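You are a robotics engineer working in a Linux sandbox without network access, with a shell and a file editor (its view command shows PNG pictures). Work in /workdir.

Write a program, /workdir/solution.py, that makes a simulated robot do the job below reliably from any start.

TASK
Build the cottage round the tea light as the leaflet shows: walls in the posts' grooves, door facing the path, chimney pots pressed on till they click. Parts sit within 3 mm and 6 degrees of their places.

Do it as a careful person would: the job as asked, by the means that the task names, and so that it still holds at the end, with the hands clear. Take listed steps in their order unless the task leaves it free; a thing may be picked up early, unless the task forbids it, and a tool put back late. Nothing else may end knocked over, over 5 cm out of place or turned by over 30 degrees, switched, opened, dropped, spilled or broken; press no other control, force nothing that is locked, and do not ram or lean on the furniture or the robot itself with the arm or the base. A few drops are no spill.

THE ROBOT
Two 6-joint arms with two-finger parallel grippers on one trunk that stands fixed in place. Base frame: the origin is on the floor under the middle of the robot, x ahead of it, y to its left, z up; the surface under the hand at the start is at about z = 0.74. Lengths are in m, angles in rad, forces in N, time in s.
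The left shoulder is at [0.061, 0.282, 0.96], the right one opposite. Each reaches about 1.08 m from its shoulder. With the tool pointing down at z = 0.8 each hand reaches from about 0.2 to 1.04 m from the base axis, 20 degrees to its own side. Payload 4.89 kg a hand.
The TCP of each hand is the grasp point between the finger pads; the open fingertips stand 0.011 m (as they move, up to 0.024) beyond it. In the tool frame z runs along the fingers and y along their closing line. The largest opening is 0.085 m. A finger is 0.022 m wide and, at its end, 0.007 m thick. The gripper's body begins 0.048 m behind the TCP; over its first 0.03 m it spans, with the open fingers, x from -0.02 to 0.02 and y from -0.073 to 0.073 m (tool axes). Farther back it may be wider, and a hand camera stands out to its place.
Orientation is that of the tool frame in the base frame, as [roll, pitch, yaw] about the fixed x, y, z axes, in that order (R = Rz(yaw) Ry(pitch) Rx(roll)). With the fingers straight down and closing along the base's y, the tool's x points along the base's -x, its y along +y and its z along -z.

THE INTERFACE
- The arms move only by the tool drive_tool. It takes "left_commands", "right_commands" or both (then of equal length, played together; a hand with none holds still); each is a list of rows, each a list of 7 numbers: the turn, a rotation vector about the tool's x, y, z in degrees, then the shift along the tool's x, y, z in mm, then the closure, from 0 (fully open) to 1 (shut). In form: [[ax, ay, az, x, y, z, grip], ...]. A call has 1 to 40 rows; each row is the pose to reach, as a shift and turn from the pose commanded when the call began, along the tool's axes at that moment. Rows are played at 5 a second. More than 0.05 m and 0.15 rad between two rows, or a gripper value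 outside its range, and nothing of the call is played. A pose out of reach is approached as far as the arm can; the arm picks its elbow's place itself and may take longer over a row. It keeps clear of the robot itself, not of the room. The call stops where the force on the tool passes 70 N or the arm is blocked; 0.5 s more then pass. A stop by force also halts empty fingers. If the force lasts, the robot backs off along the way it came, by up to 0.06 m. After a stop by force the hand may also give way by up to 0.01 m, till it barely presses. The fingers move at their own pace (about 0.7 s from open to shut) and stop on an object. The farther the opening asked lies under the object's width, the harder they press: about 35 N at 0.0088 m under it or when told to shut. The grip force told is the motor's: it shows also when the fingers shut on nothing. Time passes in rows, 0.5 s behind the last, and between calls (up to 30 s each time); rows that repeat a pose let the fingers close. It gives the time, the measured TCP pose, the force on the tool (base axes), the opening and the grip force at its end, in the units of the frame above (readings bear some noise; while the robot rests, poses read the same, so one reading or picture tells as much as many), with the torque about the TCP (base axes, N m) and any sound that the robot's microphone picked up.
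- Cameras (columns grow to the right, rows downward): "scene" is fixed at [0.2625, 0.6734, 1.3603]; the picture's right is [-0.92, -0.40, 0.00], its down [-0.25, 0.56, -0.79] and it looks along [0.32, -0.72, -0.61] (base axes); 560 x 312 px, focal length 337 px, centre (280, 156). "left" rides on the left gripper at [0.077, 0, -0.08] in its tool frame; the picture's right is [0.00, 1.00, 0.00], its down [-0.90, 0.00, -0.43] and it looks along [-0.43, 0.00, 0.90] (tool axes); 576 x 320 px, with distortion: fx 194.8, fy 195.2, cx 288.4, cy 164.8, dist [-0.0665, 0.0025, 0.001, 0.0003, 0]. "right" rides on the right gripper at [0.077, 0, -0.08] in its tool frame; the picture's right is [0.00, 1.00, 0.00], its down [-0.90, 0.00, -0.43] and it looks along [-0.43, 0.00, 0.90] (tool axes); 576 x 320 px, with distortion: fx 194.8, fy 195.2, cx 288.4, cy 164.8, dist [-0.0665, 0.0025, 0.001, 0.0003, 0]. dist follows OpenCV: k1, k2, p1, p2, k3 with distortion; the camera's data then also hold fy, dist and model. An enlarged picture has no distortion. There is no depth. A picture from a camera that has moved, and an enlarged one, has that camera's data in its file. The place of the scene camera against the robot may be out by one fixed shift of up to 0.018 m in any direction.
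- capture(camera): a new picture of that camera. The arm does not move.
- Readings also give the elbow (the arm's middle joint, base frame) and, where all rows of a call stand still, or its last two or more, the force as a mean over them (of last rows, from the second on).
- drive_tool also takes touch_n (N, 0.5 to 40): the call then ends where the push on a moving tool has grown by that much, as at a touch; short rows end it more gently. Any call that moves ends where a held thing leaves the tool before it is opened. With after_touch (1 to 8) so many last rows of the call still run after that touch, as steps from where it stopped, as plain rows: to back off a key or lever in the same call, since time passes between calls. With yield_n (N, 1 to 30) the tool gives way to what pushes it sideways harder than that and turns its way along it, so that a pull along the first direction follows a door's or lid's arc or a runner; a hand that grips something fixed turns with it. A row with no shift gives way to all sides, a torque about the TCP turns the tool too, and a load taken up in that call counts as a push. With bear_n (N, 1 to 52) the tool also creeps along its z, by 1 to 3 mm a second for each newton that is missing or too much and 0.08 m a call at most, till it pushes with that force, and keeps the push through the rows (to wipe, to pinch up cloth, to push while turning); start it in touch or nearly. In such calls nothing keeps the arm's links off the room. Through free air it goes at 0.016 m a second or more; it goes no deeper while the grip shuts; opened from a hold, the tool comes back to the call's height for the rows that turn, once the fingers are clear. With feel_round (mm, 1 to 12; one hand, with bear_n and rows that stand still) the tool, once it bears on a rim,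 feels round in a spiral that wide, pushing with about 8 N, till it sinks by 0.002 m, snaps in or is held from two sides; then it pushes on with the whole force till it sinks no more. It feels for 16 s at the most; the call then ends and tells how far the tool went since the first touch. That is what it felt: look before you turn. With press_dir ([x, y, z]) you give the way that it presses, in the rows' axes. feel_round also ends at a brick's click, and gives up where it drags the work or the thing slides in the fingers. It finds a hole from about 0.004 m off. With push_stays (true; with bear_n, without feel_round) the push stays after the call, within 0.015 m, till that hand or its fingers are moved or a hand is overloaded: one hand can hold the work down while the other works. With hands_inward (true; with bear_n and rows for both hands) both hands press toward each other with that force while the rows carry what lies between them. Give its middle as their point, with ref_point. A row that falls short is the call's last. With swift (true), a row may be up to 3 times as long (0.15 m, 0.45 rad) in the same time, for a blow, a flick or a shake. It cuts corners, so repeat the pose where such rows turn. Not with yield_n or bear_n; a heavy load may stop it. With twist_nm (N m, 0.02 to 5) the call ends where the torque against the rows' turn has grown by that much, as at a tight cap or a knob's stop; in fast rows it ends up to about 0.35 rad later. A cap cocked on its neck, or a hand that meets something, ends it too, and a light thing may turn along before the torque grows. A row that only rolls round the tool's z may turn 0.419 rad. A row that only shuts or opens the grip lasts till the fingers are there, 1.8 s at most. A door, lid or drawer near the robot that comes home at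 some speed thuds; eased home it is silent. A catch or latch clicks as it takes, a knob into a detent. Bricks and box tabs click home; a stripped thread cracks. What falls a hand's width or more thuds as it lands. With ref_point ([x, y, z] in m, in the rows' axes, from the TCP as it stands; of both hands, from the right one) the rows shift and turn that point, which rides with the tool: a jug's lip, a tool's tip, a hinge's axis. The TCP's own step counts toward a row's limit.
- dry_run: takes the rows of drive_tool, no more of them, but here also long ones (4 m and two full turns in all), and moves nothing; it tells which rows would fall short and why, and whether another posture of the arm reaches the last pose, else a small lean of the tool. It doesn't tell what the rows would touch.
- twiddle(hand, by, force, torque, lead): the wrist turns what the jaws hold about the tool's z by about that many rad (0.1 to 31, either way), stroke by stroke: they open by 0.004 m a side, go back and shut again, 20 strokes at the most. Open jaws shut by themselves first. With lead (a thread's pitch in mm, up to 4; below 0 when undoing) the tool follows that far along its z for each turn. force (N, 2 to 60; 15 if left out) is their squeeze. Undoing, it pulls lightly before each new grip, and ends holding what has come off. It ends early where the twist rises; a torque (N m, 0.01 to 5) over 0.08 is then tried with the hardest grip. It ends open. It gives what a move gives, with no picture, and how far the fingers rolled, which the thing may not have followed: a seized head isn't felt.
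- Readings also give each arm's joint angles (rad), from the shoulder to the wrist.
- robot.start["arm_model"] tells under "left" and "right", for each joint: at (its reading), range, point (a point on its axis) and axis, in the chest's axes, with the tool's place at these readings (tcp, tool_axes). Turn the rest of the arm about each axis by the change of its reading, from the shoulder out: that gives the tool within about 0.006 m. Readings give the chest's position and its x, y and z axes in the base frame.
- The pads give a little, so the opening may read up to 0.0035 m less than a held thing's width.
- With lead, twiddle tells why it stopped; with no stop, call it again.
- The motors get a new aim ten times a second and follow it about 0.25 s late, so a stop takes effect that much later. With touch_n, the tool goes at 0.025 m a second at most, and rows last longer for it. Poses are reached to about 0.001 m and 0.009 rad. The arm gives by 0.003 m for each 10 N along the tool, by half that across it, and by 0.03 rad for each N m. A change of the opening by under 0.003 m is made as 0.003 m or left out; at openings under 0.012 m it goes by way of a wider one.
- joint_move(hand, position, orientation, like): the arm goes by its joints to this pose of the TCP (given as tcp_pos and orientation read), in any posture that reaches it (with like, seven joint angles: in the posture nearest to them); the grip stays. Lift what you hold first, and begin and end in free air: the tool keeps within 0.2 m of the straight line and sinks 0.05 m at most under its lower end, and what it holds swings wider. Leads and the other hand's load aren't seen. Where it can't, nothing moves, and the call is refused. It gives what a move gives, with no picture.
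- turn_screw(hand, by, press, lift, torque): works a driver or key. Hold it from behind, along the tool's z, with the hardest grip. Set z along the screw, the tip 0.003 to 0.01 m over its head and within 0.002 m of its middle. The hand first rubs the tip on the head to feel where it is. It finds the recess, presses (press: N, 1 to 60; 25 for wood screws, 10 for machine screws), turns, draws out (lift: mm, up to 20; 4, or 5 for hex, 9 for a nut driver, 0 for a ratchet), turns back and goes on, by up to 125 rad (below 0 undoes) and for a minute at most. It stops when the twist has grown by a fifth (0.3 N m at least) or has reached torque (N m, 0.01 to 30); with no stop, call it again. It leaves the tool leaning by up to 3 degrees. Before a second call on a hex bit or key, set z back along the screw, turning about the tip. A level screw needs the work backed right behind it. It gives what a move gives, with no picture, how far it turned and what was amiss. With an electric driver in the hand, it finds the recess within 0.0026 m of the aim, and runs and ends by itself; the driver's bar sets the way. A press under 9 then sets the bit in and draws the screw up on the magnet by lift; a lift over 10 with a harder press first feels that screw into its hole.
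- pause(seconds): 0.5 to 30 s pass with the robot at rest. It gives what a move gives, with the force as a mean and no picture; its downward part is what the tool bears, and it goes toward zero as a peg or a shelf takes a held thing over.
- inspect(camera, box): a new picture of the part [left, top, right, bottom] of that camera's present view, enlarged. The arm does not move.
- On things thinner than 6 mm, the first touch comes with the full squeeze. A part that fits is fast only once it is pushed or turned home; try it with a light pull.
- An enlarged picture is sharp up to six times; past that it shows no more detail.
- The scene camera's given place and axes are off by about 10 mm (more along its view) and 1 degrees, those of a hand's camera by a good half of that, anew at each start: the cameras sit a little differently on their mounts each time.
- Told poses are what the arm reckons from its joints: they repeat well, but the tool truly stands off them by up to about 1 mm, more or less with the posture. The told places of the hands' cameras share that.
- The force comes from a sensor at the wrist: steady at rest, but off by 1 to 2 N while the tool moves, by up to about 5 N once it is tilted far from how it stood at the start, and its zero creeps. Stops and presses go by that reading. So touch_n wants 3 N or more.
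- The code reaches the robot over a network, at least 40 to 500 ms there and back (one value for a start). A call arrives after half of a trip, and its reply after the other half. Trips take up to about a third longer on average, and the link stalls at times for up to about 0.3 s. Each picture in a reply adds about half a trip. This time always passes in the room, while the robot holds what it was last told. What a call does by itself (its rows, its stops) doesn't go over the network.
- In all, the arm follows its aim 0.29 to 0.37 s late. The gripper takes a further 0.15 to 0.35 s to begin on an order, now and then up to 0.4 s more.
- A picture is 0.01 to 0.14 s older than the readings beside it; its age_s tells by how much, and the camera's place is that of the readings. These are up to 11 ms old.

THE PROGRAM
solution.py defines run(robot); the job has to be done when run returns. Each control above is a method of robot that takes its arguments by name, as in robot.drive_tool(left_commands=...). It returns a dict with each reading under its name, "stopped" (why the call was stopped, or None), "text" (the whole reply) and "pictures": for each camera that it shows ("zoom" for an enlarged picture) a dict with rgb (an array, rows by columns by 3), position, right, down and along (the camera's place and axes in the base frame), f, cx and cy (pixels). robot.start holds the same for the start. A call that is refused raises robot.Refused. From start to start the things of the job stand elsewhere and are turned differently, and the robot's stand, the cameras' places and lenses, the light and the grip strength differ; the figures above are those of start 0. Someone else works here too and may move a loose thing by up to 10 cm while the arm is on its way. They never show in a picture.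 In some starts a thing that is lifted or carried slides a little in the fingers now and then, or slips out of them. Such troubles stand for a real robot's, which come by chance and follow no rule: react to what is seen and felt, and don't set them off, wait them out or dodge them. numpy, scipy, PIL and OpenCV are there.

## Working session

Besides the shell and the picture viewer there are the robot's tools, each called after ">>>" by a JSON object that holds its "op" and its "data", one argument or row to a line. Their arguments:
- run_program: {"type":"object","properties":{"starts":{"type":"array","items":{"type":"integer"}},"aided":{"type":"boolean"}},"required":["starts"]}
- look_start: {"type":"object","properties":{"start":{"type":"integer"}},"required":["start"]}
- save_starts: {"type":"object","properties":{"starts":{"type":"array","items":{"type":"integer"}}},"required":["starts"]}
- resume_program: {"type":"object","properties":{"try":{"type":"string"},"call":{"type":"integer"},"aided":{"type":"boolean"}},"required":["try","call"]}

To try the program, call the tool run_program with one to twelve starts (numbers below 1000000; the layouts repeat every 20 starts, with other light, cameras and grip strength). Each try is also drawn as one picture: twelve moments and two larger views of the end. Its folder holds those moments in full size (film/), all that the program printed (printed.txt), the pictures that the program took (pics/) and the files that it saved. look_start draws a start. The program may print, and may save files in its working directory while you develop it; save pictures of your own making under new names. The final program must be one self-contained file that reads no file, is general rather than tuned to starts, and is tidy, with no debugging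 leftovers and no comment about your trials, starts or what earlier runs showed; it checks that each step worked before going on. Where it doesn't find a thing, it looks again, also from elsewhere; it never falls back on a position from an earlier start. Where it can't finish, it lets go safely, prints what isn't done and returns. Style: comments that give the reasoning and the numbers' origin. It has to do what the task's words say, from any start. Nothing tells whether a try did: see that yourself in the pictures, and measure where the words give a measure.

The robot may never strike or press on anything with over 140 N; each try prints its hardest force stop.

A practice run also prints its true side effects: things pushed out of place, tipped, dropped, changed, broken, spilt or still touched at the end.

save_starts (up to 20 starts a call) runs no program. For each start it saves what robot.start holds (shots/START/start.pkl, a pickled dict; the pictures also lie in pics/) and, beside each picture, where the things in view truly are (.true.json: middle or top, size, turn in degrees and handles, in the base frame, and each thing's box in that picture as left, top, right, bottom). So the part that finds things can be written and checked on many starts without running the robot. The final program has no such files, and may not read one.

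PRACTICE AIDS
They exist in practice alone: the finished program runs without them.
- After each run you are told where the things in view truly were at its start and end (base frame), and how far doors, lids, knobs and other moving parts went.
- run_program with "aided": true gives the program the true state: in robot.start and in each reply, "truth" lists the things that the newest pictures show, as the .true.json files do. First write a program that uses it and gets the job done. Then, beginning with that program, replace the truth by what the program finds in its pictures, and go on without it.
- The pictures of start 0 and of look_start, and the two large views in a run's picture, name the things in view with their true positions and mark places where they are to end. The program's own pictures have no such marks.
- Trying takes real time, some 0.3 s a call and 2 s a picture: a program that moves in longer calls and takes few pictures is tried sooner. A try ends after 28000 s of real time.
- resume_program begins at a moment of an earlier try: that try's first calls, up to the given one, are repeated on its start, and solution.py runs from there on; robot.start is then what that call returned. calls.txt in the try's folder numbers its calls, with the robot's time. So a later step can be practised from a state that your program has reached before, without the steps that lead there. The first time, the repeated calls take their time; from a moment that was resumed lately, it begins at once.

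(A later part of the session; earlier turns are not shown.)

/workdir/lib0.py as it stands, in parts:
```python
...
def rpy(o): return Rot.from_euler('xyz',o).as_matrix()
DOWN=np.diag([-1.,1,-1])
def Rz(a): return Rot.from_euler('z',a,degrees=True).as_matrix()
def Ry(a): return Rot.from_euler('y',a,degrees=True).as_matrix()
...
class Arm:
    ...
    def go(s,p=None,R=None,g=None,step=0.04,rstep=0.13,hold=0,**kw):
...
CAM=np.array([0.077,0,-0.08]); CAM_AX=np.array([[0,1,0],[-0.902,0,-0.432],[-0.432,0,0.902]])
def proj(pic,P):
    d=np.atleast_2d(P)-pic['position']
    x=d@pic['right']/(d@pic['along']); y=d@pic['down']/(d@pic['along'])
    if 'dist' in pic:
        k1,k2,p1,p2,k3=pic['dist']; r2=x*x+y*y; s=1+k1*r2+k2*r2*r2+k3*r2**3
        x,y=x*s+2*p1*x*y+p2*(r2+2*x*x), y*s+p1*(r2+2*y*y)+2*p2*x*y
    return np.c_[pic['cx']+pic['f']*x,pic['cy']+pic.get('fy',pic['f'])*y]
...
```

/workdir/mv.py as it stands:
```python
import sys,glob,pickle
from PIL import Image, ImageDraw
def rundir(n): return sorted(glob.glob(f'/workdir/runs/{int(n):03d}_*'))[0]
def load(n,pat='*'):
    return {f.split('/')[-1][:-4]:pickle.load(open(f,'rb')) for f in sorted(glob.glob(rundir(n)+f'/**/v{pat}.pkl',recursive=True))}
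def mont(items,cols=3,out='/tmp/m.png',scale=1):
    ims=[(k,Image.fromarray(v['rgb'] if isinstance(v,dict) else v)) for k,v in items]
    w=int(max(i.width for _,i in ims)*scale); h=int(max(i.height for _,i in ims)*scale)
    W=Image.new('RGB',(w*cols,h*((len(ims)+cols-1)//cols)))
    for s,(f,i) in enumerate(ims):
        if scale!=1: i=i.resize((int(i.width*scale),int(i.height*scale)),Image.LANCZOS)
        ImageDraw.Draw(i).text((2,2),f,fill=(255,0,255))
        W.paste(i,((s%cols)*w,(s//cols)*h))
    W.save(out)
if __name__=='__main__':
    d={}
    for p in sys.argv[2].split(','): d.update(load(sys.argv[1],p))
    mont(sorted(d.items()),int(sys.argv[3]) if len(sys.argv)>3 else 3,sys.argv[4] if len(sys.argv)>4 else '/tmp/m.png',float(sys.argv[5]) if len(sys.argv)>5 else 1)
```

```bash
cd /workdir; cut -c1-400 runs/006_start0/printed.txt
```

```text
arrive 4.2 [-0.3 -0.6 -0.4] [3.6 2.  0.4] [0.4, 0.1, -0.2]
pause 5.8 [-0.3 -0.1 -0.1] [ 0.4 -0.  -0.6] [0.2, -0.1, 0.0]
  cam [0.5 0.3 0.2] [-0.6  0.2  0.8]
 corr 6.9 [-0.3 -0.1 -0.1] [ 0.4 -0.  -0.6] [0.3, -0.3, 0.0]
 corr 7.8 [ 0.7  0.3 -0.3] [ 0.4 -0.  -0.6] [0.1, 0.1, 0.0]
 corr 8.7 [-0.2 -0.2  0.9] [ 0.4 -0.  -0.6] [0.3, -0.3, 0.2]
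 corr 9.6 [-0.5 -0.2 -0.3] [ 0.4 -0.  -0.6] [0.1, 0.0, 0.0]
 down3 11.1 [-0.3 -0.2 -0.5] [ 0.4 -0.  -0.6] [0.2, 0.0, 0.3]
 down3 12.6 [-0.2  0.  -1. ] [ 0.4 -0.  -0.6] [0.1, 0.0, 0.2]
 down3 14.1 [-0.4  0.1 -0.6] [ 0.4 -0.  -0.6] [0.2, 0.1, -0.1]
 down3 15.7 [ 0.1  0.3 -0.3] [ 0.4 -0.  -0.6] [0.0, -0.2, 0.5]
 down40 18.2 [ 0.5 -0.1  0. ] [ 0.4 -0.  -0.6] [0.1, 0.1, 0.5]
 y+.2 19.1 [ 0.4 -0.2  0. ] [ 0.4 -0.  -0.6] [0.3, 0.0, 0.3]
 y+.2 20.0 [ 0.4 -0.4  0. ] [ 0.4 -0.  -0.6] [0.1, 0.0, 0.4]
 y+.2 20.9 [-0.2  0.5  0. ] [ 0.4 -0.  -0.6] [0.3, -0.2, 0.4]
 y+.2 21.9 [-0.2  0.3  0. ] [ 0.4 -0.  -0.6] [0.4, -0.4, 0.1]
 y+.2 22.8 [-0.2  0.1  0. ] [ 0.4 -0.  -0.6] [0.3, -0.2, 0.4]
 yaw-2.6 23.7 [-0.2  0.1  0. ] [ 0.4 -0.   2. ] [0.3, -0.1, 0.4]
 yaw-2.6 24.6 [-0.2  0.1  0. ] [ 0.4 -0.   4.6] [0.2, -0.1, 0.4]
 yaw-2.6 25.5 [-0.2  0.1  0. ] [-0.4  0.  -0.7] [0.5, -0.2, 0.4]
 yaw-2.6 26.4 [-0.2  0.1  0. ] [-0.4  0.   1.9] [0.2, -0.1, 0.4]
 yaw-2.6 27.4 [-0.2  0.1  0. ] [-0.4  0.   4.5] [0.4, -0.1, 0.3]
arrive 30.7 [-0.4 -0.3  0.4] [ 2.   1.6 -0.2] [-0.4, 0.1, -0.1]
pause 32.3 [-0.4 -0.1  0.1] [ 2.   1.6 -2.2] [-0.4, 0.5, -0.2]
  cam [ 0.2  0.  -0.1] [-1.1  1.4 -1. ]
 corr 33.5 [0.5 0.2 0.1] [ 0.   1.6 -2.2] [-0.4, 0.3, -0.1]
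 corr 34.5 [-0.1  0.  -0.2] [-7.  -1.6  6.8] [0.0, 0.1, 0.2]
 corr 35.4 [-0.1  0.1 -0.5] [ 5.  -5.6 -2.2] [0.2, 0.1, -0.2]
 corr 36.3 [ 0.2 -0.1  0.6] [ 0.   2.6 -2.2] [0.2, 0.3, -0.1]
 down3 37.8 [0.1 0.1 0.5] [ 2.   3.6 -2.2] [0.3, 0.0, 0.4]
 down3 39.3 [-0.1  0.1  0.9] [ 2.   2.6 -2.2] [0.2, 0.0, 0.3]
 down3 40.8 [-0.1 -0.1  0.9] [ 2.   2.6 -2.2] [0.3, -0.1, 0.5]
 down3 42.4 [-0.2 -0.1  0.4] [ 2.   3.6 -2.2] [0.0, 0.2, 0.2]
 down40 44.9 [-0.4 -0.4  2.1] [ 2.  -1.6 -2.2] [-1.0, -0.4, 2.9]
 y+.2 45.8 [-0.4 -0.6  2. ] [ 2.  -1.6 -2.2] [-1.1, -0.5, 2.9]
 y+.2 46.7 [-0.4 -0.8  2. ] [ 2.  -1.6 -2.2] [-1.2, -0.3, 2.9]
 y+.2 47.6 [-0.4 -1.   1.9] [ 2.  -1.6 -2.2] [-1.1, -0.6, 2.9]
 y+.2 48.5 [-0.2 -0.2  1.5] [ 2.   0.6 -2.2] [-1.3, -0.5, 3.0]
 y+.2 49.5 [-0.3 -0.5  1.5] [ 2.   0.6 -0.2] [-1.4, 0.3, 2.8]
 yaw-2.6 50.4 [-0.3 -0.5  1.5] [2.  0.6 2.4] [-1.5, 0.5, 2.8]
 yaw-2.6 51.3 [-0.3 -0.5  1.5] [2.  0.6 5. ] [-1.6, 0.5, 2.7]
 yaw-2.6 52.2 [-0.3 -0.6  1.5] [-2.   3.6 -0.4] [-1.5, 0.2, 2.9]
 yaw-2.6 53.1 [-0.4 -0.6  1.4] [-2.   3.6  2.3] [-1.6, 0.0, 2.8]
 yaw-2.6 54.1 [-0.4 -0.6  1.4] [-2.   3.6  4.9] [-1.9, 0.0, 2.7]
arrive 59.8 [0.3 0.5 0.2] [ 4.  -1.6  0.2] [0.6, 0.1, 0.3]
pause 61.4 [0.3 0.2 0.1] [ 4.  -1.6  2.2] [0.6, 0.0, 0.2]
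  cam [1.3 0.5 0.1] [ 5.1 -3.1  2.7]
 corr 62.5 [-0.5 -0.2  0.3] [-7.   1.6 -4.8] [0.2, -0.3, -0.3]
 corr 63.4 [ 0.3  0.2 -0.9] [2.  4.6 3.2] [0.0, -0.4, 0.0]
 corr 64.3 [-0.6 -0.2  0.6] [-1.  -7.6  3.2] [0.1, -0.2, 0.2]
 corr 65.2 [ 0.7  0.2 -0.2] [ 2.   5.6 -4.8] [0.3, -0.2, 0.0]
 down3 66.7 [0.6 0.1 0. ] [ 2.   5.6 -4.8] [0.2, -0.3, 0.3]
 down3 68.2 [ 0.7  0.1 -0.1] [ 2.   5.6 -4.8] [0.1, -0.2, 0.6]
 down3 69.8 [0.4 0.2 0.1] [ 2.   5.6 -4.8] [-0.1, -0.2, 0.4]
 down3 71.3 [ 0.5  0.  -0.2] [ 2.   5.6 -4.8] [0.1, 0.3, 0.2]
 down40 73.8 [ 0.8  0.2 -0.4] [ 2.   5.6 -4.8] [0.0, -0.5, 0.2]
 y+.2 74.7 [ 0.8 -0.  -0.3] [ 2.   5.6 -4.8] [-0.1, -0.5, 0.2]
 y+.2 75.6 [ 0.8 -0.2 -0.4] [ 2.   5.6 -4.8] [-0.1, -0.5, 0.1]
 y+.2 76.5 [ 0.5  0.5 -0.3] [ 2.   5.6 -4.8] [0.1, -0.5, 0.0]
 y+.2 77.5 [ 0.5  0.2 -0.2] [ 2.   5.6 -4.8] [0.1, -0.5, 0.0]
 y+.2 78.4 [ 0.5 -0.  -0.2] [ 2.   5.6 -4.8] [0.3, -0.7, -0.1]
 yaw-2.6 79.3 [ 0.5 -0.  -0.2] [ 2.   5.6 -2.2] [0.1, -0.6, -0.3]
 yaw-2.6 80.2 [ 0.5 -0.  -0.2] [2.  5.6 0.4] [0.0, -0.7, 0.0]
 yaw-2.6 81.1 [ 0.5 -0.  -0.2] [ 2.1  5.6 -5.9] [-0.2, -0.6, 0.0]
 yaw-2.6 82.0 [ 0.5 -0.  -0.2] [ 2.1  5.6 -3.3] [-0.2, -0.5, 0.2]
 yaw-2.6 82.9 [ 0.5 -0.  -0.2] [ 2.1  5.6 -0.7] [0.0, -0.4, -0.1]
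{'stopped': None, 'text': 'left hand would fall short: row 1 (row 1: joint 3 at its end (1 is at the shoulder); short by 0.165 m and 0.0 rad; no clear posture reaches the last pose from here)', 'left hand would fall short': 'row 1 (row 1: joint 3 at its end (1 is at the shoulder); short by 0.165 m and 0.0 rad; no clear posture reaches the last pose from here)', 'pictures': {}}
{'position': array([0.7027, 0.1783, 0.9582]), 'right': array([ 0.9999, -0.0134, -0.0034]), 'down': array([-0.0107, -0.9036,  0.4284]), 'along': array([-0.0088, -0.4283, -0.9036]), 'f': 131.4, 'cx': 291.5, 'cy': 169.8, 'age_s': 0.027, 'rgb': 0}
{'position': array([0.7027, 0.1783, 0.9582]), 'right': array([ 0.9999, -0.0135, -0.0034]), 'down': array([-0.0107, -0.9036,  0.4284]), 'along': array([-0.0088, -0.4283, -0.9036]), 'f': 985.8, 'cx': 1918.9, 'cy': 997.1, 'age_s': 0.034, 'rgb': 0}
```

```bash
cd /workdir; cat > prog.py <<'EOF'
def run(robot):
    L=Arm(robot,'left'); R=Arm(robot,'right')
    R.go([0.5,-0.4,1.1])
    def err(p,Rm):
        r=L.last; e=(np.array(r['left_tcp_pos'])-p); w=Rot.from_matrix(rpy(r['left_orientation'])@Rm.T).as_rotvec()
        return e,w
    def s(p,Rm):
        e,w=err(p,Rm); return ' '.join(f'{x:.1f}' for x in e*1000)+' | '+' '.join(f'{x:.0f}' for x in w*1000)
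    p0=np.array([0.62,0.1,1.0]); R0=Rz(30)@DOWN
    L.go(p0,R0,hold=4); print('arr',s(p0,R0))
    for name,dp,dw in (('y',[0,.0002,0],[0,0,0]),('x',[.0002,0,0],[0,0,0]),('yaw',[0,0,0],[0,0,.002]),('rx',[0,0,0],[0.002,0,0])):
        out=[]; p0,R0=L.p.copy(),L.R.copy()
        for k in range(1,15):
            L.go(p0+k*np.array(dp),Rot.from_rotvec(k*np.array(dw)).as_matrix()@R0); out.append(s(p0,R0))
        print(name,' ;  '.join(out))
    rng=np.random.default_rng(0)
    for mode in ('plain','jump3mm+1.2deg','jump3mm','jump_yaw'):
        out=[]
        for k in range(8):
            p=np.array([0.62,0.1,1.0])+rng.uniform(-.02,.02,3); Rm=Rot.from_rotvec(rng.uniform(-.05,.05,3)).as_matrix()@Rz(30)@DOWN
            if mode=='plain': L.go(p,Rm,hold=2)
            else:
                L.go(p+([0,0,0.003] if '3mm' in mode else 0),(Rz(1.2) if mode!='jump3mm' else np.eye(3))@Rm); L.go(p,Rm,hold=2)
            out.append(s(p,Rm))
        print(mode,' ;  '.join(out))
EOF
cat lib0.py prog.py > solution.py
```

```text
(no output)
```

>>> {"op": "run_program", "data": {
  "starts": [0]
}}

```text
start 0: the program ran to its end; ended at 122 s after 114 calls; force stops 0; side effects: none; picture: runs/007_start0/film.png
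truly, at the start (base frame, m): battery tea light middle [0.729, -0.184, 0.769], turned -36.0 degrees; grooved corner post middle [0.53, -0.13, 0.796], turned -90.0 degrees; grooved corner post middle [0.588, -0.13, 0.796], turned 0.0 degrees; grooved corner post middle [0.646, -0.13, 0.796], turned -180.0 degrees; grooved corner post middle [0.704, -0.13, 0.796], turned -90.0 degrees; plain wall middle [0.665, 0.168, 0.788], turned -90.0 degrees; window wall middle [0.51, 0.168, 0.788], turned -90.0 degrees; window wall middle [0.73, 0.168, 0.788], turned -90.0 degrees; door wall middle [0.585, 0.168, 0.788], turned -90.0 degrees; cottage roof middle [0.511, 0.309, 0.787], turned 50.0 degrees; fir tree middle [0.466, -0.346, 0.786], turned 101.0 degrees; chimney pot middle [0.531, -0.209, 0.762], turned 57.0 degrees; chimney pot middle [0.658, -0.096, 0.762], turned 163.0 degrees; folded blue t-shirt middle [0.58, 0.55, 0.771], turned -89.0 degrees; cottage base middle [0.62, 0.01, 0.761], turned -90.0 degrees; cottage project board middle [0.62, 0.01, 0.751], turned -90.0 degrees
truly, at the end (base frame, m): battery tea light middle [0.729, -0.184, 0.769], turned -36.0 degrees; grooved corner post middle [0.53, -0.13, 0.796], turned -90.0 degrees; grooved corner post middle [0.588, -0.13, 0.796], turned 0.0 degrees; grooved corner post middle [0.646, -0.13, 0.796], turned -180.0 degrees; grooved corner post middle [0.704, -0.13, 0.796], turned -90.0 degrees; plain wall middle [0.665, 0.168, 0.788], turned -90.0 degrees; window wall middle [0.51, 0.168, 0.788], turned -90.0 degrees; window wall middle [0.73, 0.168, 0.788], turned -90.0 degrees; door wall middle [0.585, 0.168, 0.788], turned -90.0 degrees; cottage roof middle [0.511, 0.309, 0.787], turned 50.0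 degrees; fir tree middle [0.466, -0.346, 0.786], turned 101.0 degrees; chimney pot middle [0.531, -0.209, 0.762], turned 57.0 degrees; chimney pot middle [0.658, -0.096, 0.762], turned 163.0 degrees; cottage base middle [0.62, 0.01, 0.761], turned -90.0 degrees; cottage project board middle [0.62, 0.01, 0.751], turned -90.0 degrees; cottage leaflet middle [0.871, 0.01, 0.873], turned -90.0 degrees
arr 0.1 0.0 0.5 | -0 -3 3
y 0.1 0.0 0.5 | -0 -3 2 ;  0.1 0.0 0.5 | -0 -3 2 ;  -0.1 1.1 0.3 | -0 -3 3 ;  -0.1 1.0 0.3 | -0 -3 2 ;  -0.1 1.0 0.3 | -0 -3 2 ;  -0.1 1.0 0.3 | -0 -3 2 ;  -0.1 1.0 0.3 | -0 -3 2 ;  -0.5 2.1 0.5 | -0 -3 3 ;  -0.5 2.0 0.5 | -0 -3 2 ;  0.2 2.4 0.3 | -0 -3 2 ;  0.2 2.3 0.3 | -0 -3 2 ;  0.2 2.3 0.3 | -0 -3 2 ;  -0.2 3.3 0.5 | -0 -3 3 ;  -0.2 3.3 0.5 | -0 -3 2
x -0.2 0.5 0.5 | -0 -3 2 ;  -0.2 0.5 0.5 | -0 -3 2 ;  -0.2 0.5 0.5 | -0 -3 2 ;  0.7 1.0 0.4 | -0 -3 2 ;  0.7 1.0 0.4 | -0 -3 2 ;  0.7 1.0 0.4 | -0 -3 2 ;  0.7 1.0 0.4 | -0 -3 2 ;  2.0 0.5 0.5 | -0 -3 2 ;  2.0 0.6 0.5 | -0 -3 2 ;  2.0 0.6 0.5 | -0 -3 2 ;  2.0 0.6 0.5 | -0 -3 2 ;  2.0 0.6 0.5 | -0 -3 2 ;  2.8 0.7 0.5 | -0 -3 2 ;  2.8 0.6 0.5 | -0 -3 2
yaw 0.0 0.7 0.5 | -0 -3 2 ;  0.0 0.7 0.5 | -0 -3 2 ;  0.0 0.7 0.5 | -0 -3 2 ;  0.0 0.7 0.5 | -0 -3 2 ;  0.0 0.7 0.5 | -0 -3 10 ;  0.0 0.7 0.5 | -0 -3 10 ;  0.0 0.7 0.5 | -0 -3 10 ;  0.0 0.7 0.5 | -0 -3 10 ;  0.0 0.7 0.5 | -0 -3 21 ;  0.0 0.7 0.5 | -0 -3 19 ;  0.0 0.7 0.5 | -0 -3 19 ;  0.0 0.7 0.5 | -0 -3 19 ;  0.0 0.7 0.5 | -0 -3 19 ;  0.1 0.7 0.5 | -0 -3 30
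rx 0.0 0.7 0.5 | -0 -3 -0 ;  0.0 0.7 0.5 | -0 -3 -0 ;  0.1 0.6 0.4 | 8 2 2 ;  0.1 0.6 0.5 | 8 2 2 ;  0.1 0.6 0.5 | 8 2 2 ;  0.1 0.6 0.5 | 8 2 2 ;  0.1 0.6 0.5 | 8 2 2 ;  0.1 0.5 0.5 | 15 6 0 ;  0.1 0.5 0.5 | 15 6 1 ;  0.0 0.5 0.5 | 18 -3 2 ;  0.0 0.5 0.5 | 18 -3 2 ;  0.0 0.3 0.5 | 27 -0 0 ;  0.1 0.4 0.5 | 27 -0 0 ;  0.1 0.4 0.5 | 27 -0 0
plain 0.5 0.4 0.1 | -1 -1 -3 ;  0.0 0.5 0.4 | -2 -1 1 ;  0.2 0.7 0.3 | -0 -1 -1 ;  0.1 0.2 0.1 | 4 -1 -2 ;  0.1 0.6 0.0 | 1 2 -3 ;  0.2 1.0 -0.5 | -1 -3 -2 ;  -0.1 0.7 0.1 | 1 -1 -3 ;  -0.1 0.7 0.1 | 2 2 -2
jump3mm+1.2deg -0.1 0.3 0.1 | -0 0 0 ;  0.1 0.8 -0.2 | -4 3 3 ;  0.5 0.8 0.2 | -0 0 1 ;  -0.2 0.8 -0.4 | 1 -1 3 ;  0.3 0.7 -0.4 | -3 2 -0 ;  -0.4 0.3 -0.3 | 2 4 3 ;  0.2 0.6 0.1 | -2 1 4 ;  0.0 -0.0 -0.1 | -1 -2 -1
jump3mm 0.1 0.3 -0.3 | -1 3 -1 ;  0.0 1.0 0.5 | -2 1 -3 ;  -0.1 0.2 0.4 | -4 -2 0 ;  -0.2 0.3 -0.2 | -4 -3 -5 ;  0.2 1.0 0.3 | -5 -0 -2 ;  -0.0 0.6 -0.2 | -1 -1 -1 ;  -0.1 0.4 0.1 | 1 -2 -1 ;  0.0 0.2 0.5 | 0 3 2
jump_yaw 0.0 0.6 0.3 | -0 -3 2 ;  0.1 0.4 -0.0 | 0 4 -2 ;  0.0 0.9 -0.2 | -2 -5 -1 ;  -0.1 0.6 -0.3 | -2 -3 -4 ;  0.0 0.6 0.0 | -2 2 -1 ;  -0.2 0.6 -0.0 | 1 -3 3 ;  0.4 0.3 -0.3 | -2 3 2 ;  -0.1 0.9 0.0 | 2 0 0
```

```bash
cd /workdir; head -5 runs/007_start0/printed.txt
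```

```text
arr 0.1 0.0 0.5 | -0 -3 3
y 0.1 0.0 0.5 | -0 -3 2 ;  0.1 0.0 0.5 | -0 -3 2 ;  -0.1 1.1 0.3 | -0 -3 3 ;  -0.1 1.0 0.3 | -0 -3 2 ;  -0.1 1.0 0.3 | -0 -3 2 ;  -0.1 1.0 0.3 | -0 -3 2 ;  -0.1 1.0 0.3 | -0 -3 2 ;  -0.5 2.1 0.5 | -0 -3 3 ;  -0.5 2.0 0.5 | -0 -3 2 ;  0.2 2.4 0.3 | -0 -3 2 ;  0.2 2.3 0.3 | -0 -3 2 ;  0.2 2.3 0.3 | -0 -3 2 ;  -0.2 3.3 0.5 | -0 -3 3 ;  -0.2 3.3 0.5 | -0 -3 2
x -0.2 0.5 0.5 | -0 -3 2 ;  -0.2 0.5 0.5 | -0 -3 2 ;  -0.2 0.5 0.5 | -0 -3 2 ;  0.7 1.0 0.4 | -0 -3 2 ;  0.7 1.0 0.4 | -0 -3 2 ;  0.7 1.0 0.4 | -0 -3 2 ;  0.7 1.0 0.4 | -0 -3 2 ;  2.0 0.5 0.5 | -0 -3 2 ;  2.0 0.6 0.5 | -0 -3 2 ;  2.0 0.6 0.5 | -0 -3 2 ;  2.0 0.6 0.5 | -0 -3 2 ;  2.0 0.6 0.5 | -0 -3 2 ;  2.8 0.7 0.5 | -0 -3 2 ;  2.8 0.6 0.5 | -0 -3 2
yaw 0.0 0.7 0.5 | -0 -3 2 ;  0.0 0.7 0.5 | -0 -3 2 ;  0.0 0.7 0.5 | -0 -3 2 ;  0.0 0.7 0.5 | -0 -3 2 ;  0.0 0.7 0.5 | -0 -3 10 ;  0.0 0.7 0.5 | -0 -3 10 ;  0.0 0.7 0.5 | -0 -3 10 ;  0.0 0.7 0.5 | -0 -3 10 ;  0.0 0.7 0.5 | -0 -3 21 ;  0.0 0.7 0.5 | -0 -3 19 ;  0.0 0.7 0.5 | -0 -3 19 ;  0.0 0.7 0.5 | -0 -3 19 ;  0.0 0.7 0.5 | -0 -3 19 ;  0.1 0.7 0.5 | -0 -3 30
rx 0.0 0.7 0.5 | -0 -3 -0 ;  0.0 0.7 0.5 | -0 -3 -0 ;  0.1 0.6 0.4 | 8 2 2 ;  0.1 0.6 0.5 | 8 2 2 ;  0.1 0.6 0.5 | 8 2 2 ;  0.1 0.6 0.5 | 8 2 2 ;  0.1 0.6 0.5 | 8 2 2 ;  0.1 0.5 0.5 | 15 6 0 ;  0.1 0.5 0.5 | 15 6 1 ;  0.0 0.5 0.5 | 18 -3 2 ;  0.0 0.5 0.5 | 18 -3 2 ;  0.0 0.3 0.5 | 27 -0 0 ;  0.1 0.4 0.5 | 27 -0 0 ;  0.1 0.4 0.5 | 27 -0 0
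```

```bash
cd /workdir
mkdir -p src; cat > src/a_geometry.py <<'EOF'
import itertools

import cv2
import numpy as np
from scipy import ndimage
from scipy.spatial import ConvexHull
from scipy.spatial.transform import Rotation

MM = 0.001
UP = np.array([0.0, 0.0, 1.0])


class Trouble(Exception):
    """A step did not work out; the text says what was seen or felt."""


# ---------------------------------------------------------------- poses (4 x 4 matrices, metres)

def pose(rot=np.eye(3), at=(0, 0, 0)):
    t = np.eye(4)
    t[:3, :3], t[:3, 3] = rot, at
    return t


def shift(x=0.0, y=0.0, z=0.0):
    return pose(at=(x, y, z))


def rot_of(vector):
    return cv2.Rodrigues(np.array(vector, float))[0]


def vector_of(rot):
    return Rotation.from_matrix(rot[:3, :3]).as_rotvec()


def turn(axis, degrees):
    return pose(rot_of(np.eye(3)["xyz".index(axis)] * np.radians(degrees)))


def inverse(t):
    return pose(t[:3, :3].T, -t[:3, :3].T @ t[:3, 3])


def carry(t, points):
    return np.asarray(points) @ t[:3, :3].T + t[:3, 3]


def nudged(t, x, pivot):
    """t shifted by x[:3] and turned by the rotation vector x[3:] about the point pivot."""
    rot = rot_of(x[3:6])
    return pose(rot, pivot + x[:3] - rot @ pivot) @ t


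def unit(v):
    return v / np.maximum(np.linalg.norm(v, axis=-1, keepdims=True), 1e-12)


def angle_between(a, b):
    return np.degrees(np.arccos(np.clip(unit(a) @ unit(b), -1, 1)))


def rot_onto(a, b):
    """The shortest rotation that takes direction a to direction b."""
    axis = np.cross(a, b)
    if np.linalg.norm(axis) < 1e-9:
        axis = np.cross(a, [0.6, 0.8, 0.0])
    return rot_of(unit(axis) * np.radians(angle_between(a, b)))


def heading(t):
    return np.degrees(np.arctan2(t[1, 0], t[0, 0]))


def wrapped(degrees):
    return (degrees + 180.0) % 360.0 - 180.0


# ---------------------------------------------------------------- shapes

class Solid:
    """A convex body, as corners and as bounding planes."""

    def __init__(self, corners_mm):
        self.corners = np.array(corners_mm, float) * MM
        planes = np.unique(ConvexHull(self.corners).equations.round(7), axis=0)
        self.normals, self.offsets = planes[:, :3], planes[:, 3]
        self.middle = (self.corners.min(0) + self.corners.max(0)) / 2
        self.radius = np.linalg.norm(self.corners - self.middle, axis=1).max()

    def distance(self, points):
        """Distance to the farthest plane: never more than the true one, negative inside."""
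        return (points @ self.normals.T + self.offsets).max(1)

    def hides(self, points, eye, margin):
        """Which sight lines from eye to the points pass through the body, grown by margin."""
        start = self.normals @ eye + self.offsets - margin
        slope = (points - eye) @ self.normals.T
        slope[np.abs(slope) < 1e-12] = 1e-12
        cut = -start / slope
        enter = np.where(slope < 0, cut, 0.0).max(1)
        leave = np.where(slope > 0, cut, 1.0).min(1)
        return np.maximum(enter, 0.0) < np.minimum(leave, 1.0)

    def skin(self, spacing):
        """Points all over the surface, at most spacing apart."""
        found = []
        for a, b, c in self.corners[ConvexHull(self.corners).simplices]:
            n = int(np.ceil(max(np.linalg.norm(e) for e in (b - a, c - a, c - b)) / spacing))
            i, j = np.tril_indices(n + 1)
            found.append(a + np.outer(i - j, b - a) / n + np.outer(j, c - a) / n)
        points = np.vstack([self.corners] + found)
        _, first = np.unique(np.round(points / (0.7 * spacing)), axis=0, return_index=True)
        return points[np.union1d(first, np.arange(len(self.corners)))]


def box(xs, ys, zs):
    return Solid(list(itertools.product(xs, ys, zs)))


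def drum(*profile, at=(0, 0)):
    """A convex turned body from (radius, height) pairs in mm."""
    a = np.arange(20) * np.pi / 10
    return Solid([(at[0] + r * c, at[1] + r * s, z)
                  for r, z in profile for c, s in zip(np.cos(a), np.sin(a))])


def loop(outline, z):
    """The edges of a level polygon."""
    return [((*a, z), (*b, z)) for a, b in zip(outline, outline[1:] + outline[:1])]


def oblong(half_x, half_y, x=0.0, y=0.0):
    return [(x + i * half_x, y + j * half_y) for i, j in ((-1, -1), (1, -1), (1, 1), (-1, 1))]


def prism(outline, low, high):
    return loop(outline, low) + loop(outline, high) + [((*p, low), (*p, high)) for p in outline]


class Shape:
    """A rigid thing: convex solids for collisions and hiding, and the edges that a camera sees.

    Edges are straight lines, circles (x, y, radius, z) and the outlines of cone pieces
    (x, y, radius, z, radius, z), all in mm in the thing's own frame.
    """

    def __init__(self, solids, lines=(), circles=(), cones=()):
        self.solids = solids
        self.lines = np.array(lines, float).reshape(-1, 2, 3) * MM
        self.circles = np.array(circles, float).reshape(-1, 4) * MM
        self.cones = np.array(cones, float).reshape(-1, 6) * MM
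        self.corners = np.vstack([s.corners for s in solids])
        self.middle = (self.corners.min(0) + self.corners.max(0)) / 2
        self.radius = np.linalg.norm(self.corners - self.middle, axis=1).max()
        self._skin = None

    @property
    def skin(self):
        if self._skin is None:
            self._skin = np.vstack([s.skin(6 * MM) for s in self.solids])
        return self._skin

    def hides(self, points, eye, margin):
        hidden = np.zeros(len(points), bool)
        rays = unit(points - eye)
        for solid in self.solids:
            near = np.linalg.norm(np.cross(rays, solid.middle - eye), axis=1) < solid.radius + margin
            if near.any():
                hidden[near] |= solid.hides(points[near], eye, margin)
        return hidden

    def edge_points(self, eye, spacing):
        """Points along the edges that show from eye, and the edges' directions there."""
        lines = list(self.lines)
        for x, y, r0, z0, r1, z1 in self.cones:
            # The outline runs where the cone's normal is square to the sight line.
            reach = np.hypot(eye[0] - x, eye[1] - y)
            cosine = (r0 + (r1 - r0) * (eye[2] - z0) / (z1 - z0)) / max(reach, 1e-9)
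            for side in (-1, 1) if abs(cosine) < 1 else ():
                a = np.arctan2(eye[1] - y, eye[0] - x) + side * np.arccos(cosine)
                lines.append(np.array([(x + r * np.cos(a), y + r * np.sin(a), z)
                                       for r, z in ((r0, z0), (r1, z1))]))
        points, along = [], []
        for a, b in lines:
            n = max(1, round(np.linalg.norm(b - a) / spacing))
            points.append(a + np.outer((np.arange(n) + 0.5) / n, b - a))
            along.append(np.tile(unit(b - a), (n, 1)))
        for x, y, r, z in self.circles:
            a = np.linspace(0, 2 * np.pi, max(8, round(2 * np.pi * r / spacing)), endpoint=False)
            points.append(np.c_[x + r * np.cos(a), y + r * np.sin(a), np.full(len(a), z)])
            along.append(np.c_[-np.sin(a), np.cos(a), np.zeros(len(a))])
        points, along = np.vstack(points), np.vstack(along)
        shown = ~self.hides(points, eye, -0.12 * MM)
        return points[shown], along[shown]


def turned(profile, circles=()):
    """A turned part from its outline, (radius, height) pairs from the foot up."""
    pieces = [(a, b) for a, b in zip(profile, profile[1:]) if b[1] > a[1]]
    return Shape([drum(a, b) for a, b in pieces],
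                 circles=[(0, 0, r, z) for r, z in circles],
                 cones=[(0, 0, *a, *b) for a, b in pieces])
EOF
cat > src/b_kit.py <<'EOF'


# ---------------------------------------------------------------- the kit and the hand
# All sizes are in mm and were measured on the parts with the hand cameras. Every part has its
# origin in the middle of the face that it rests on in the cottage, with z up.

# The base: origin in the middle of its top, the path runs out towards -x.
BASE_HIGH = 14
HOUSE_X = 28
SOCKETS = [(HOUSE_X + 38 * i, 46 * j) for i in (1, -1) for j in (1, -1)]
TREE_SOCKET = (-66, -46)
BASE = Shape([box((-92, 92), (-72, 72), (-BASE_HIGH, 0))],
             lines=loop(oblong(92, 72), 0)
             + [e for x, y in SOCKETS for e in loop(oblong(5.4, 5.4, x, y), 0)]
             + loop(oblong(4.5, 4.5, *TREE_SOCKET), 0))
RING = Shape([drum((22.5, 0), (22.5, 6), at=(HOUSE_X, 0))])

# A post has grooves in its +x and +y faces and a square peg under its shoulder.
GROOVE = 2.65
POST_HIGH = 76
POST_OUTLINE = [(-9, -9), (9, -9), (9, -GROOVE), (4, -GROOVE), (4, GROOVE), (9, GROOVE), (9, 9),
                (GROOVE, 9), (GROOVE, 4), (-GROOVE, 4), (-GROOVE, 9), (-9, 9)]
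POST = Shape([box(xs, ys, (0, POST_HIGH)) for xs, ys in
              (((-9, 4), (-9, 4)), ((-9, 9), (-9, -GROOVE)), ((-9, -GROOVE), (-9, 9)),
               ((GROOVE, 9), (GROOVE, 9)))] + [box((-5, 5), (-5, 5), (-10, 0))],
             lines=prism(POST_OUTLINE, 0, POST_HIGH))

# Walls run along their x.
WALL_HIGH = 74
LONG_WALL, SHORT_WALL = (Shape([box((-h, h), (-2, 2), (0, WALL_HIGH))],
                               lines=prism(oblong(h, 2), 0, WALL_HIGH)) for h in (41, 33))

# The roof: ridge along x. Its frame hangs 7 mm down round the posts; origin on the ceiling.
RIDGE_TOP = 57
STUD_X = 43
ROOF = Shape([box((-53.5, 53.5), (-61.5, 61.5), (-7, 3)),
              Solid([(x, s * y, z) for x in (-57, 57) for s in (-1, 1)
                     for y, z in ((65, 4), (64, 2.5), (7, 43))]),
              box((-57, 57), (-7, 7), (42, RIDGE_TOP))]
             + [drum((3, RIDGE_TOP), (3, 62), (1.3, 66), at=(x, 0)) for x in (-STUD_X, STUD_X)],
             lines=loop(oblong(57, 7), RIDGE_TOP) + loop(oblong(53.5, 61.5), -7)
             + [((x, s * 7, 43), (x, s * 7, RIDGE_TOP)) for x in (-57, 57) for s in (-1, 1)]
             + [((-57, s * 7, 43), (57, s * 7, 43)) for s in (-1, 1)]
             + [((x, s * 7, 43), (x, s * 61, 6.7)) for x in (-57, 57) for s in (-1, 1)],
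             circles=[(x, 0, 3, RIDGE_TOP) for x in (-STUD_X, STUD_X)],
             cones=[(x, 0, 3, RIDGE_TOP, 3, 62) for x in (-STUD_X, STUD_X)])

POT_HIGH = 22
POT = turned([(8.5, 0), (8.5, 18), (9, 18), (9, POT_HIGH)],
             circles=[(8.5, 0), (3.2, 0), (9, 18), (9, POT_HIGH), (6, POT_HIGH)])
LIGHT = turned([(18.5, 0), (18.5, 18), (2.5, 18), (4.5, 25), (0.5, 37)],
               circles=[(18.5, 0), (18.5, 18)])
TREE = turned([(4, -10), (4, 0), (7.5, 0), (7.5, 8), (14, 8), (14, 20), (10, 30), (12, 30),
               (6, 44), (8, 44), (0.5, 60)], circles=[(7.5, 0), (14, 8)])


def finger_tip(gap):
    """How far the fingertips stand beyond the TCP: they swing on links 57 mm long."""
    return np.sqrt(0.057 ** 2 - (gap / 2 - 0.006) ** 2) - 0.0327


def hand_shape(gap, known={}):
    """The hand in the tool frame, with the fingers this far apart."""
    half = round(gap / MM) / 2
    if half not in known:
        tip = finger_tip(gap) / MM
        solids = [box((-21, 21), (-41, 41), (-100, -46)), drum((39, -240), (39, -94)),
                  box((-58, -28), (-19, 19), (-129, -80)),
                  Solid([(x, y, z) for y in (-22, 22) for x, z in
                         ((62, -91), (82, -80), (98, -112), (80, -121), (38, -130), (38, -118))])]
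        for s in (-1, 1):
            pad = [(x * w, s * y, z) for x in (-1, 1) for y in (half, half + 7)
                   for w, z in ((6.5, tip), (9.8, tip - 1.5), (11, tip - 5), (11, tip - 38))]
            links = [(x, s * y, z) for x in (-19, 19) for y, z in
                     ((half + 2, tip - 42), (half + 14, tip - 37), (half + 34, tip - 44),
                      (half + 37, tip - 54), (64 + half / 4, -95), (10, -95))]
            solids += [Solid(pad), Solid(links),
                       box((-8, 8), (s * (half + 7), s * (half + 14)), (tip - 42, tip - 6))]
        known[half] = Shape(solids)
    return known[half]
EOF
cat > src/c_vision.py <<'EOF'


# ---------------------------------------------------------------- pictures

# Where the hand camera is meant to sit in the tool frame: columns right, down, along.
MOUNT = pose(np.array([[0, -0.902, -0.4317], [1, 0, 0], [0, -0.4317, 0.902]]), (0.077, 0, -0.08))


class View:
    """An undistorted picture of a hand camera, with what stood in front of the camera."""

    def __init__(self, picture, arm, gap):
        self.rgb = picture["rgb"].astype(np.float32)
        self.smooth = cv2.GaussianBlur(self.rgb, (0, 0), 0.7)
        self.size = np.array(self.rgb.shape[1::-1])
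        self.f = picture["f"]
        self.centre = np.array([picture["cx"], picture["cy"]]) - 0.5  # as array indices
        axes = np.c_[picture["right"], picture["down"], picture["along"]]
        self.told = pose(Rotation.from_matrix(axes).as_matrix(), picture["position"])
        self.arm, self.gap = arm, gap
        self.tool = self.told @ inverse(arm.told_mount)

    @property
    def camera(self):
        return self.tool @ self.arm.mount

    def pixels(self, in_camera):
        return self.centre + self.f * in_camera[..., :2] / np.maximum(in_camera[..., 2:], 1e-3)

    def project(self, points):
        return self.pixels(carry(inverse(self.camera), points))

    def ray(self, pixel):
        return unit(self.camera[:3, :3] @ np.r_[(np.asarray(pixel) - self.centre) / self.f, 1.0])

    def at_height(self, pixel, z):
        eye, ray = self.camera[:3, 3], self.ray(pixel)
        return eye + ray * (z - eye[2]) / min(ray[2], -0.05)

    def inside(self, pixels, border=0):
        return ((pixels >= border) & (pixels <= self.size - 1 - border)).all(-1)

    def sample(self, image, pixels):
        grid = pixels.astype(np.float32)
        return cv2.remap(image, grid[..., 0], grid[..., 1], cv2.INTER_LINEAR,
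                         borderMode=cv2.BORDER_REPLICATE)

    def outline(self, solids, t):
        """The picture's pixels that the solids cover when they stand at t."""
        mask = np.zeros(self.rgb.shape[:2], np.uint8)
        seen = inverse(self.camera) @ t
        for solid in solids:
            corners = carry(seen, solid.corners)
            corners = corners[corners[:, 2] > 5 * MM]
            if len(corners) > 2:
                hull = cv2.convexHull(np.round(self.pixels(corners) * 4).astype(np.int32))
                cv2.fillConvexPoly(mask, hull, 1, shift=2)
        return mask.astype(bool)

    def fingers(self):
        return self.outline(hand_shape(self.gap).solids[4:], self.tool)


# ---------------------------------------------------------------- fitting a shape to edges

STEP = 0.5  # px between samples across an edge
FAINT = 0.02  # relative change of colour per px that counts as half an edge; grain gives less


class Edges:
    """What one picture shows across each of a shape's edges, for one assumed pose."""

    def __init__(self, view, shape, seen, others, reach):
        eye = inverse(seen)[:3, 3]
        self.scale = view.f / np.linalg.norm(eye - shape.middle)  # px per m
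        points, along = shape.edge_points(eye, max(5 / self.scale, shape.radius / 30))
        in_camera = carry(seen, points)
        pixels = view.pixels(in_camera)
        tangents = view.pixels(carry(seen, points + along * 0.1 * MM)) - pixels
        # An edge seen end-on has no direction in the picture.
        keep = view.inside(pixels, 3) & (np.linalg.norm(tangents, axis=1) > 0.02 * MM * self.scale)
        camera = view.camera
        for other, t in [(hand_shape(view.gap), view.tool)] + list(others):
            local = inverse(t) @ camera
            if keep.any() and min(s.distance(local[None, :3, 3])[0] for s in other.solids[4:] or other.solids) > 0:
                keep[keep] = ~Edges.hidden(other, carry(local, in_camera[keep]), local[:3, 3])
        self.view, self.points, self.pixels = view, points[keep], pixels[keep]
        tangents = unit(tangents[keep])
        self.normals = tangents[:, ::-1] * (-1, 1)
        half = int(np.clip(reach * self.scale, 3, 60) / STEP)
        self.offsets = np.arange(-half, half + 1) * STEP
        self.slope = self.strength = np.zeros((0, len(self.offsets)))
        if keep.any():
            across = np.arange(-half - 1, half + 2) * STEP
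            grid = self.pixels[:, None] + across[:, None] * self.normals[:, None]
            colours = sum(view.sample(view.smooth, grid + k * tangents[:, None])
                          for k in (-2, -1, 0, 1, 2)) / 5
            self.slope = np.linalg.norm(colours[:, 2:] - colours[:, :-2], axis=2) / (2 * STEP)
            contrast = self.slope / (np.linalg.norm(colours[:, 1:-1], axis=2) + 40)
            self.strength = contrast ** 2 / (contrast ** 2 + FAINT ** 2)

    @staticmethod
    def hidden(other, points, eye):
        return other.hides(points, eye, 0.3 * MM)

    def moved(self, seen):
        """How far the edges move across themselves (px) when the shape is seen so."""
        return ((self.view.pixels(carry(seen, self.points)) - self.pixels) * self.normals).sum(1)

    def peaks(self):
        """Strength at the sharpest point of each picture edge (else 0), and its exact offset."""
        g = np.pad(self.slope, ((0, 0), (1, 1)), constant_values=np.inf)
        left, mid, right = g[:, :-2], g[:, 1:-1], g[:, 2:]
        # Sharpening rings an edge with weaker ones up to 3 px away.
        top = (mid >= left) & (mid > right) & (mid > 0.5 * ndimage.maximum_filter1d(mid, 13, axis=1))
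        with np.errstate(all="ignore"):
            fine = np.where(top, 0.5 * (left - right) / (left - 2 * mid + right), 0.0)
        return np.where(top, self.strength, 0.0), self.offsets + STEP * fine
EOF
cat > dev.py <<'EOF'


# ======== development hooks (never in the final program) ========
import pickle as _pk, time as _time, traceback as _tb
class Recorder:
    def __init__(s, robot):
        s._r = robot; s.start = robot.start; s.Refused = robot.Refused; s.log = []; s.truth = {}; s.n = 0
        s._note('start', {}, robot.start)
    def _note(s, name, kw, r):
        q = dict(r)
        if 'pictures' in q:
            q['pictures'] = {c: {**p, 'rgb': cv2.imencode('.png', p['rgb'])[1]} for c, p in r['pictures'].items()}
        s.log.append((name, kw, q))
    def __getattr__(s, name):
        def call(**kw):
            r = getattr(s._r, name)(**kw); s.n += 1
            s._note(name, kw, r); return r
        return call
    def save(s): _pk.dump(s.log, open('log.pkl', 'wb'))
EOF
cat > prog.py <<'EOF'
def run(robot0):
    import cv2
    robot=Recorder(robot0)
    try: collect(robot)
    finally: robot.save()
def collect(robot):
    T=robot.start['truth']; post=sorted([t['centre'] for t in T if 'post' in t['name']])[0]
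    B=np.array([post[0]+0.09,post[1]+0.14,0.765])
    L=Arm(robot,'left'); R=Arm(robot,'right')
    def look(A,P,z):
        pic=dict(position=A.p+A.R@CAM,right=A.R@CAM_AX[0],down=A.R@CAM_AX[1],along=A.R@CAM_AX[2],f=194.8,cx=288.4,cy=164.8,dist=[-0.0665,0.0025,0,0,0])
        u,v=proj(pic,P)[0]; w,h=576/z/2,320/z/2
        u=np.clip(u,w,576-w); v=np.clip(v,h,320-h)
        return robot.inspect(camera=A.name,box=[int(u-w),int(v-h),int(u+w),int(v+h)])
    def aim(A,P,yaw,tilt,dist,lean):
        # camera at dist from P, sight line leaning forward by lean deg
        Rm=Rz(yaw)@Ry(tilt)@DOWN
        eye=np.array(P)+dist*(Rz(yaw)@np.array([-np.sin(np.radians(lean)),0,np.cos(np.radians(lean))]))
        A.go(eye-Rm@CAM,Rm,hold=2)
    L.go([0.45,0.5,1.1])
    R.go([0.62,-0.12,1.12],DOWN,hold=2); r=look(R,[0.65,-0.12,0.75],1.0)
    truth=r['truth']
    def cal(A,s):
        for yaw,tilt,dist,lean in ((0,-25,0.25,42),(s*80,0,0.24,15),(-s*70,0,0.24,15),(0,20 if B[0]<0.75 else 0,0.27,15)):
            aim(A,B,yaw,tilt,dist,lean); look(A,B,1.25)
    cal(R,1)
    for P in (B+[-0.06,-0.26,0],B+[0.06,-0.26,0]):
        aim(R,P,0,0,0.36,12); look(R,P,1.25)
    seen={}
    for n,k,q in robot.log:
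        for t in q.get('truth',[]): seen[(t['name'],tuple(t['centre']))]=t
    for t in seen.values():
        if any(w in t['name'] for w in ('pot','tree','tea')):
            z=4 if 'pot' in t['name'] else 2.6
            for yaw,lean in ((0,5),(0,35)):
                aim(R,t['centre'],yaw,0,0.225/np.cos(np.radians(lean)),lean); look(R,t['centre'],z)
    for x in (-0.06,0.055):
        P=B+[x,-0.14,0.07]; aim(R,P,0,0,0.17,15); look(R,P,1.9)
    R.go([0.45,-0.5,1.1],DOWN)
    cal(L,-1)
    for x in (-0.07,0.08):
        P=B+[x,0.158,0.04]; aim(L,P,0,0,0.24,25); look(L,P,1.5)
    t=[t for t in seen.values() if 'roof' in t['name']] or [t for n,k,q in robot.log for t in q.get('truth',[]) if 'roof' in t['name']]
    for lean in (5,30):
        aim(L,t[0]['centre'],0,0,0.24,lean); look(L,t[0]['centre'],1.35)
EOF
(echo "import cv2"; cat lib0.py dev.py prog.py) > solution.py
```

```text
(no output)
```

>>> {"op": "run_program", "data": {
  "starts": [2],
  "aided": true
}}

```text
start 2: the program ran to its end; ended at 79 s after 52 calls; force stops 0; side effects: none; picture: runs/008_start2/film.png
truly, at the start (base frame, m): battery tea light middle [0.485, -0.434, 0.764], turned 20.0 degrees; grooved corner post middle [0.53, -0.18, 0.796], turned -90.0 degrees; grooved corner post middle [0.588, -0.18, 0.796], turned 0.0 degrees; grooved corner post middle [0.646, -0.18, 0.796], turned -180.0 degrees; grooved corner post middle [0.704, -0.18, 0.796], turned -90.0 degrees; plain wall middle [0.665, 0.118, 0.788], turned -90.0 degrees; window wall middle [0.51, 0.118, 0.788], turned -90.0 degrees; window wall middle [0.73, 0.118, 0.788], turned -90.0 degrees; door wall middle [0.585, 0.118, 0.788], turned -90.0 degrees; cottage roof middle [0.579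, 0.27, 0.787], turned -81.0 degrees; fir tree middle [0.624, -0.402, 0.786], turned 89.0 degrees; chimney pot middle [0.693, -0.233, 0.762], turned -152.0 degrees; chimney pot middle [0.597, -0.228, 0.762], turned 81.0 degrees; blue plug middle [0.556, -0.579, 0.747], turned -1.0 degrees; red plug middle [0.496, -0.569, 0.747], turned -1.0 degrees; cottage base middle [0.62, -0.04, 0.761], turned -90.0 degrees
truly, at the end (base frame, m): battery tea light middle [0.485, -0.434, 0.764], turned 20.0 degrees; grooved corner post middle [0.53, -0.18, 0.796], turned -90.0 degrees; grooved corner post middle [0.588, -0.18, 0.796], turned 0.0 degrees; grooved corner post middle [0.646, -0.18, 0.796], turned -180.0 degrees; grooved corner post middle [0.704, -0.18, 0.796], turned -90.0 degrees; plain wall middle [0.665, 0.118, 0.788], turned -90.0 degrees; window wall middle [0.51, 0.118, 0.788], turned -90.0 degrees; window wall middle [0.73, 0.118, 0.788], turned -90.0 degrees; door wall middle [0.585, 0.118, 0.788], turned -90.0 degrees; cottage roof middle [0.579, 0.27, 0.787], turned -81.0 degrees; fir tree middle [0.624, -0.402, 0.786], turned 89.0 degrees; chimney pot middle [0.693, -0.233, 0.762], turned -152.0 degrees; chimney pot middle [0.597, -0.228, 0.762], turned 81.0 degrees; folded blue t-shirt middle [0.58, 0.5, 0.771], turned -89.0 degrees; folded blue t-shirt middle [0.59, 0.504, 0.75], turned -91.0 degrees; cottage base middle [0.62, -0.04, 0.761], turned -90.0 degrees
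```

```bash
cd /workdir; cat > tools.py <<'EOF'
import glob,pickle,cv2,numpy as np,sys
from PIL import Image, ImageDraw
from mv import mont, rundir
def loadlog(n):
    log=pickle.load(open(rundir(n)+'/log.pkl','rb'))
    for name,kw,r in log:
        for p in r.get('pictures',{}).values(): p['rgb']=cv2.imdecode(p['rgb'],1)
    return log
def zooms(log):
    """(call index, hand, picture, gap, truth)"""
    out=[]; last=log[0][2]
    for i,(name,kw,r) in enumerate(log):
        if 'left_finger_gap' in r: last=r
        if name=='inspect' and kw['camera']!='scene': out.append((i,kw['camera'],r['pictures']['zoom'],last[kw['camera']+'_finger_gap'],r.get('truth')))
    return out
if __name__=='__main__':
    z=zooms(loadlog(sys.argv[1])); a,b=int(sys.argv[2]),int(sys.argv[3])
    mont([(str(i),p) for i,h,p,g,t in z if a<=i<=b],int(sys.argv[4]),'/tmp/m.png',float(sys.argv[5]) if len(sys.argv)>5 else 1)
EOF
python3 tools.py 8 0 99 4 0.72
```

```text
(no output)
```

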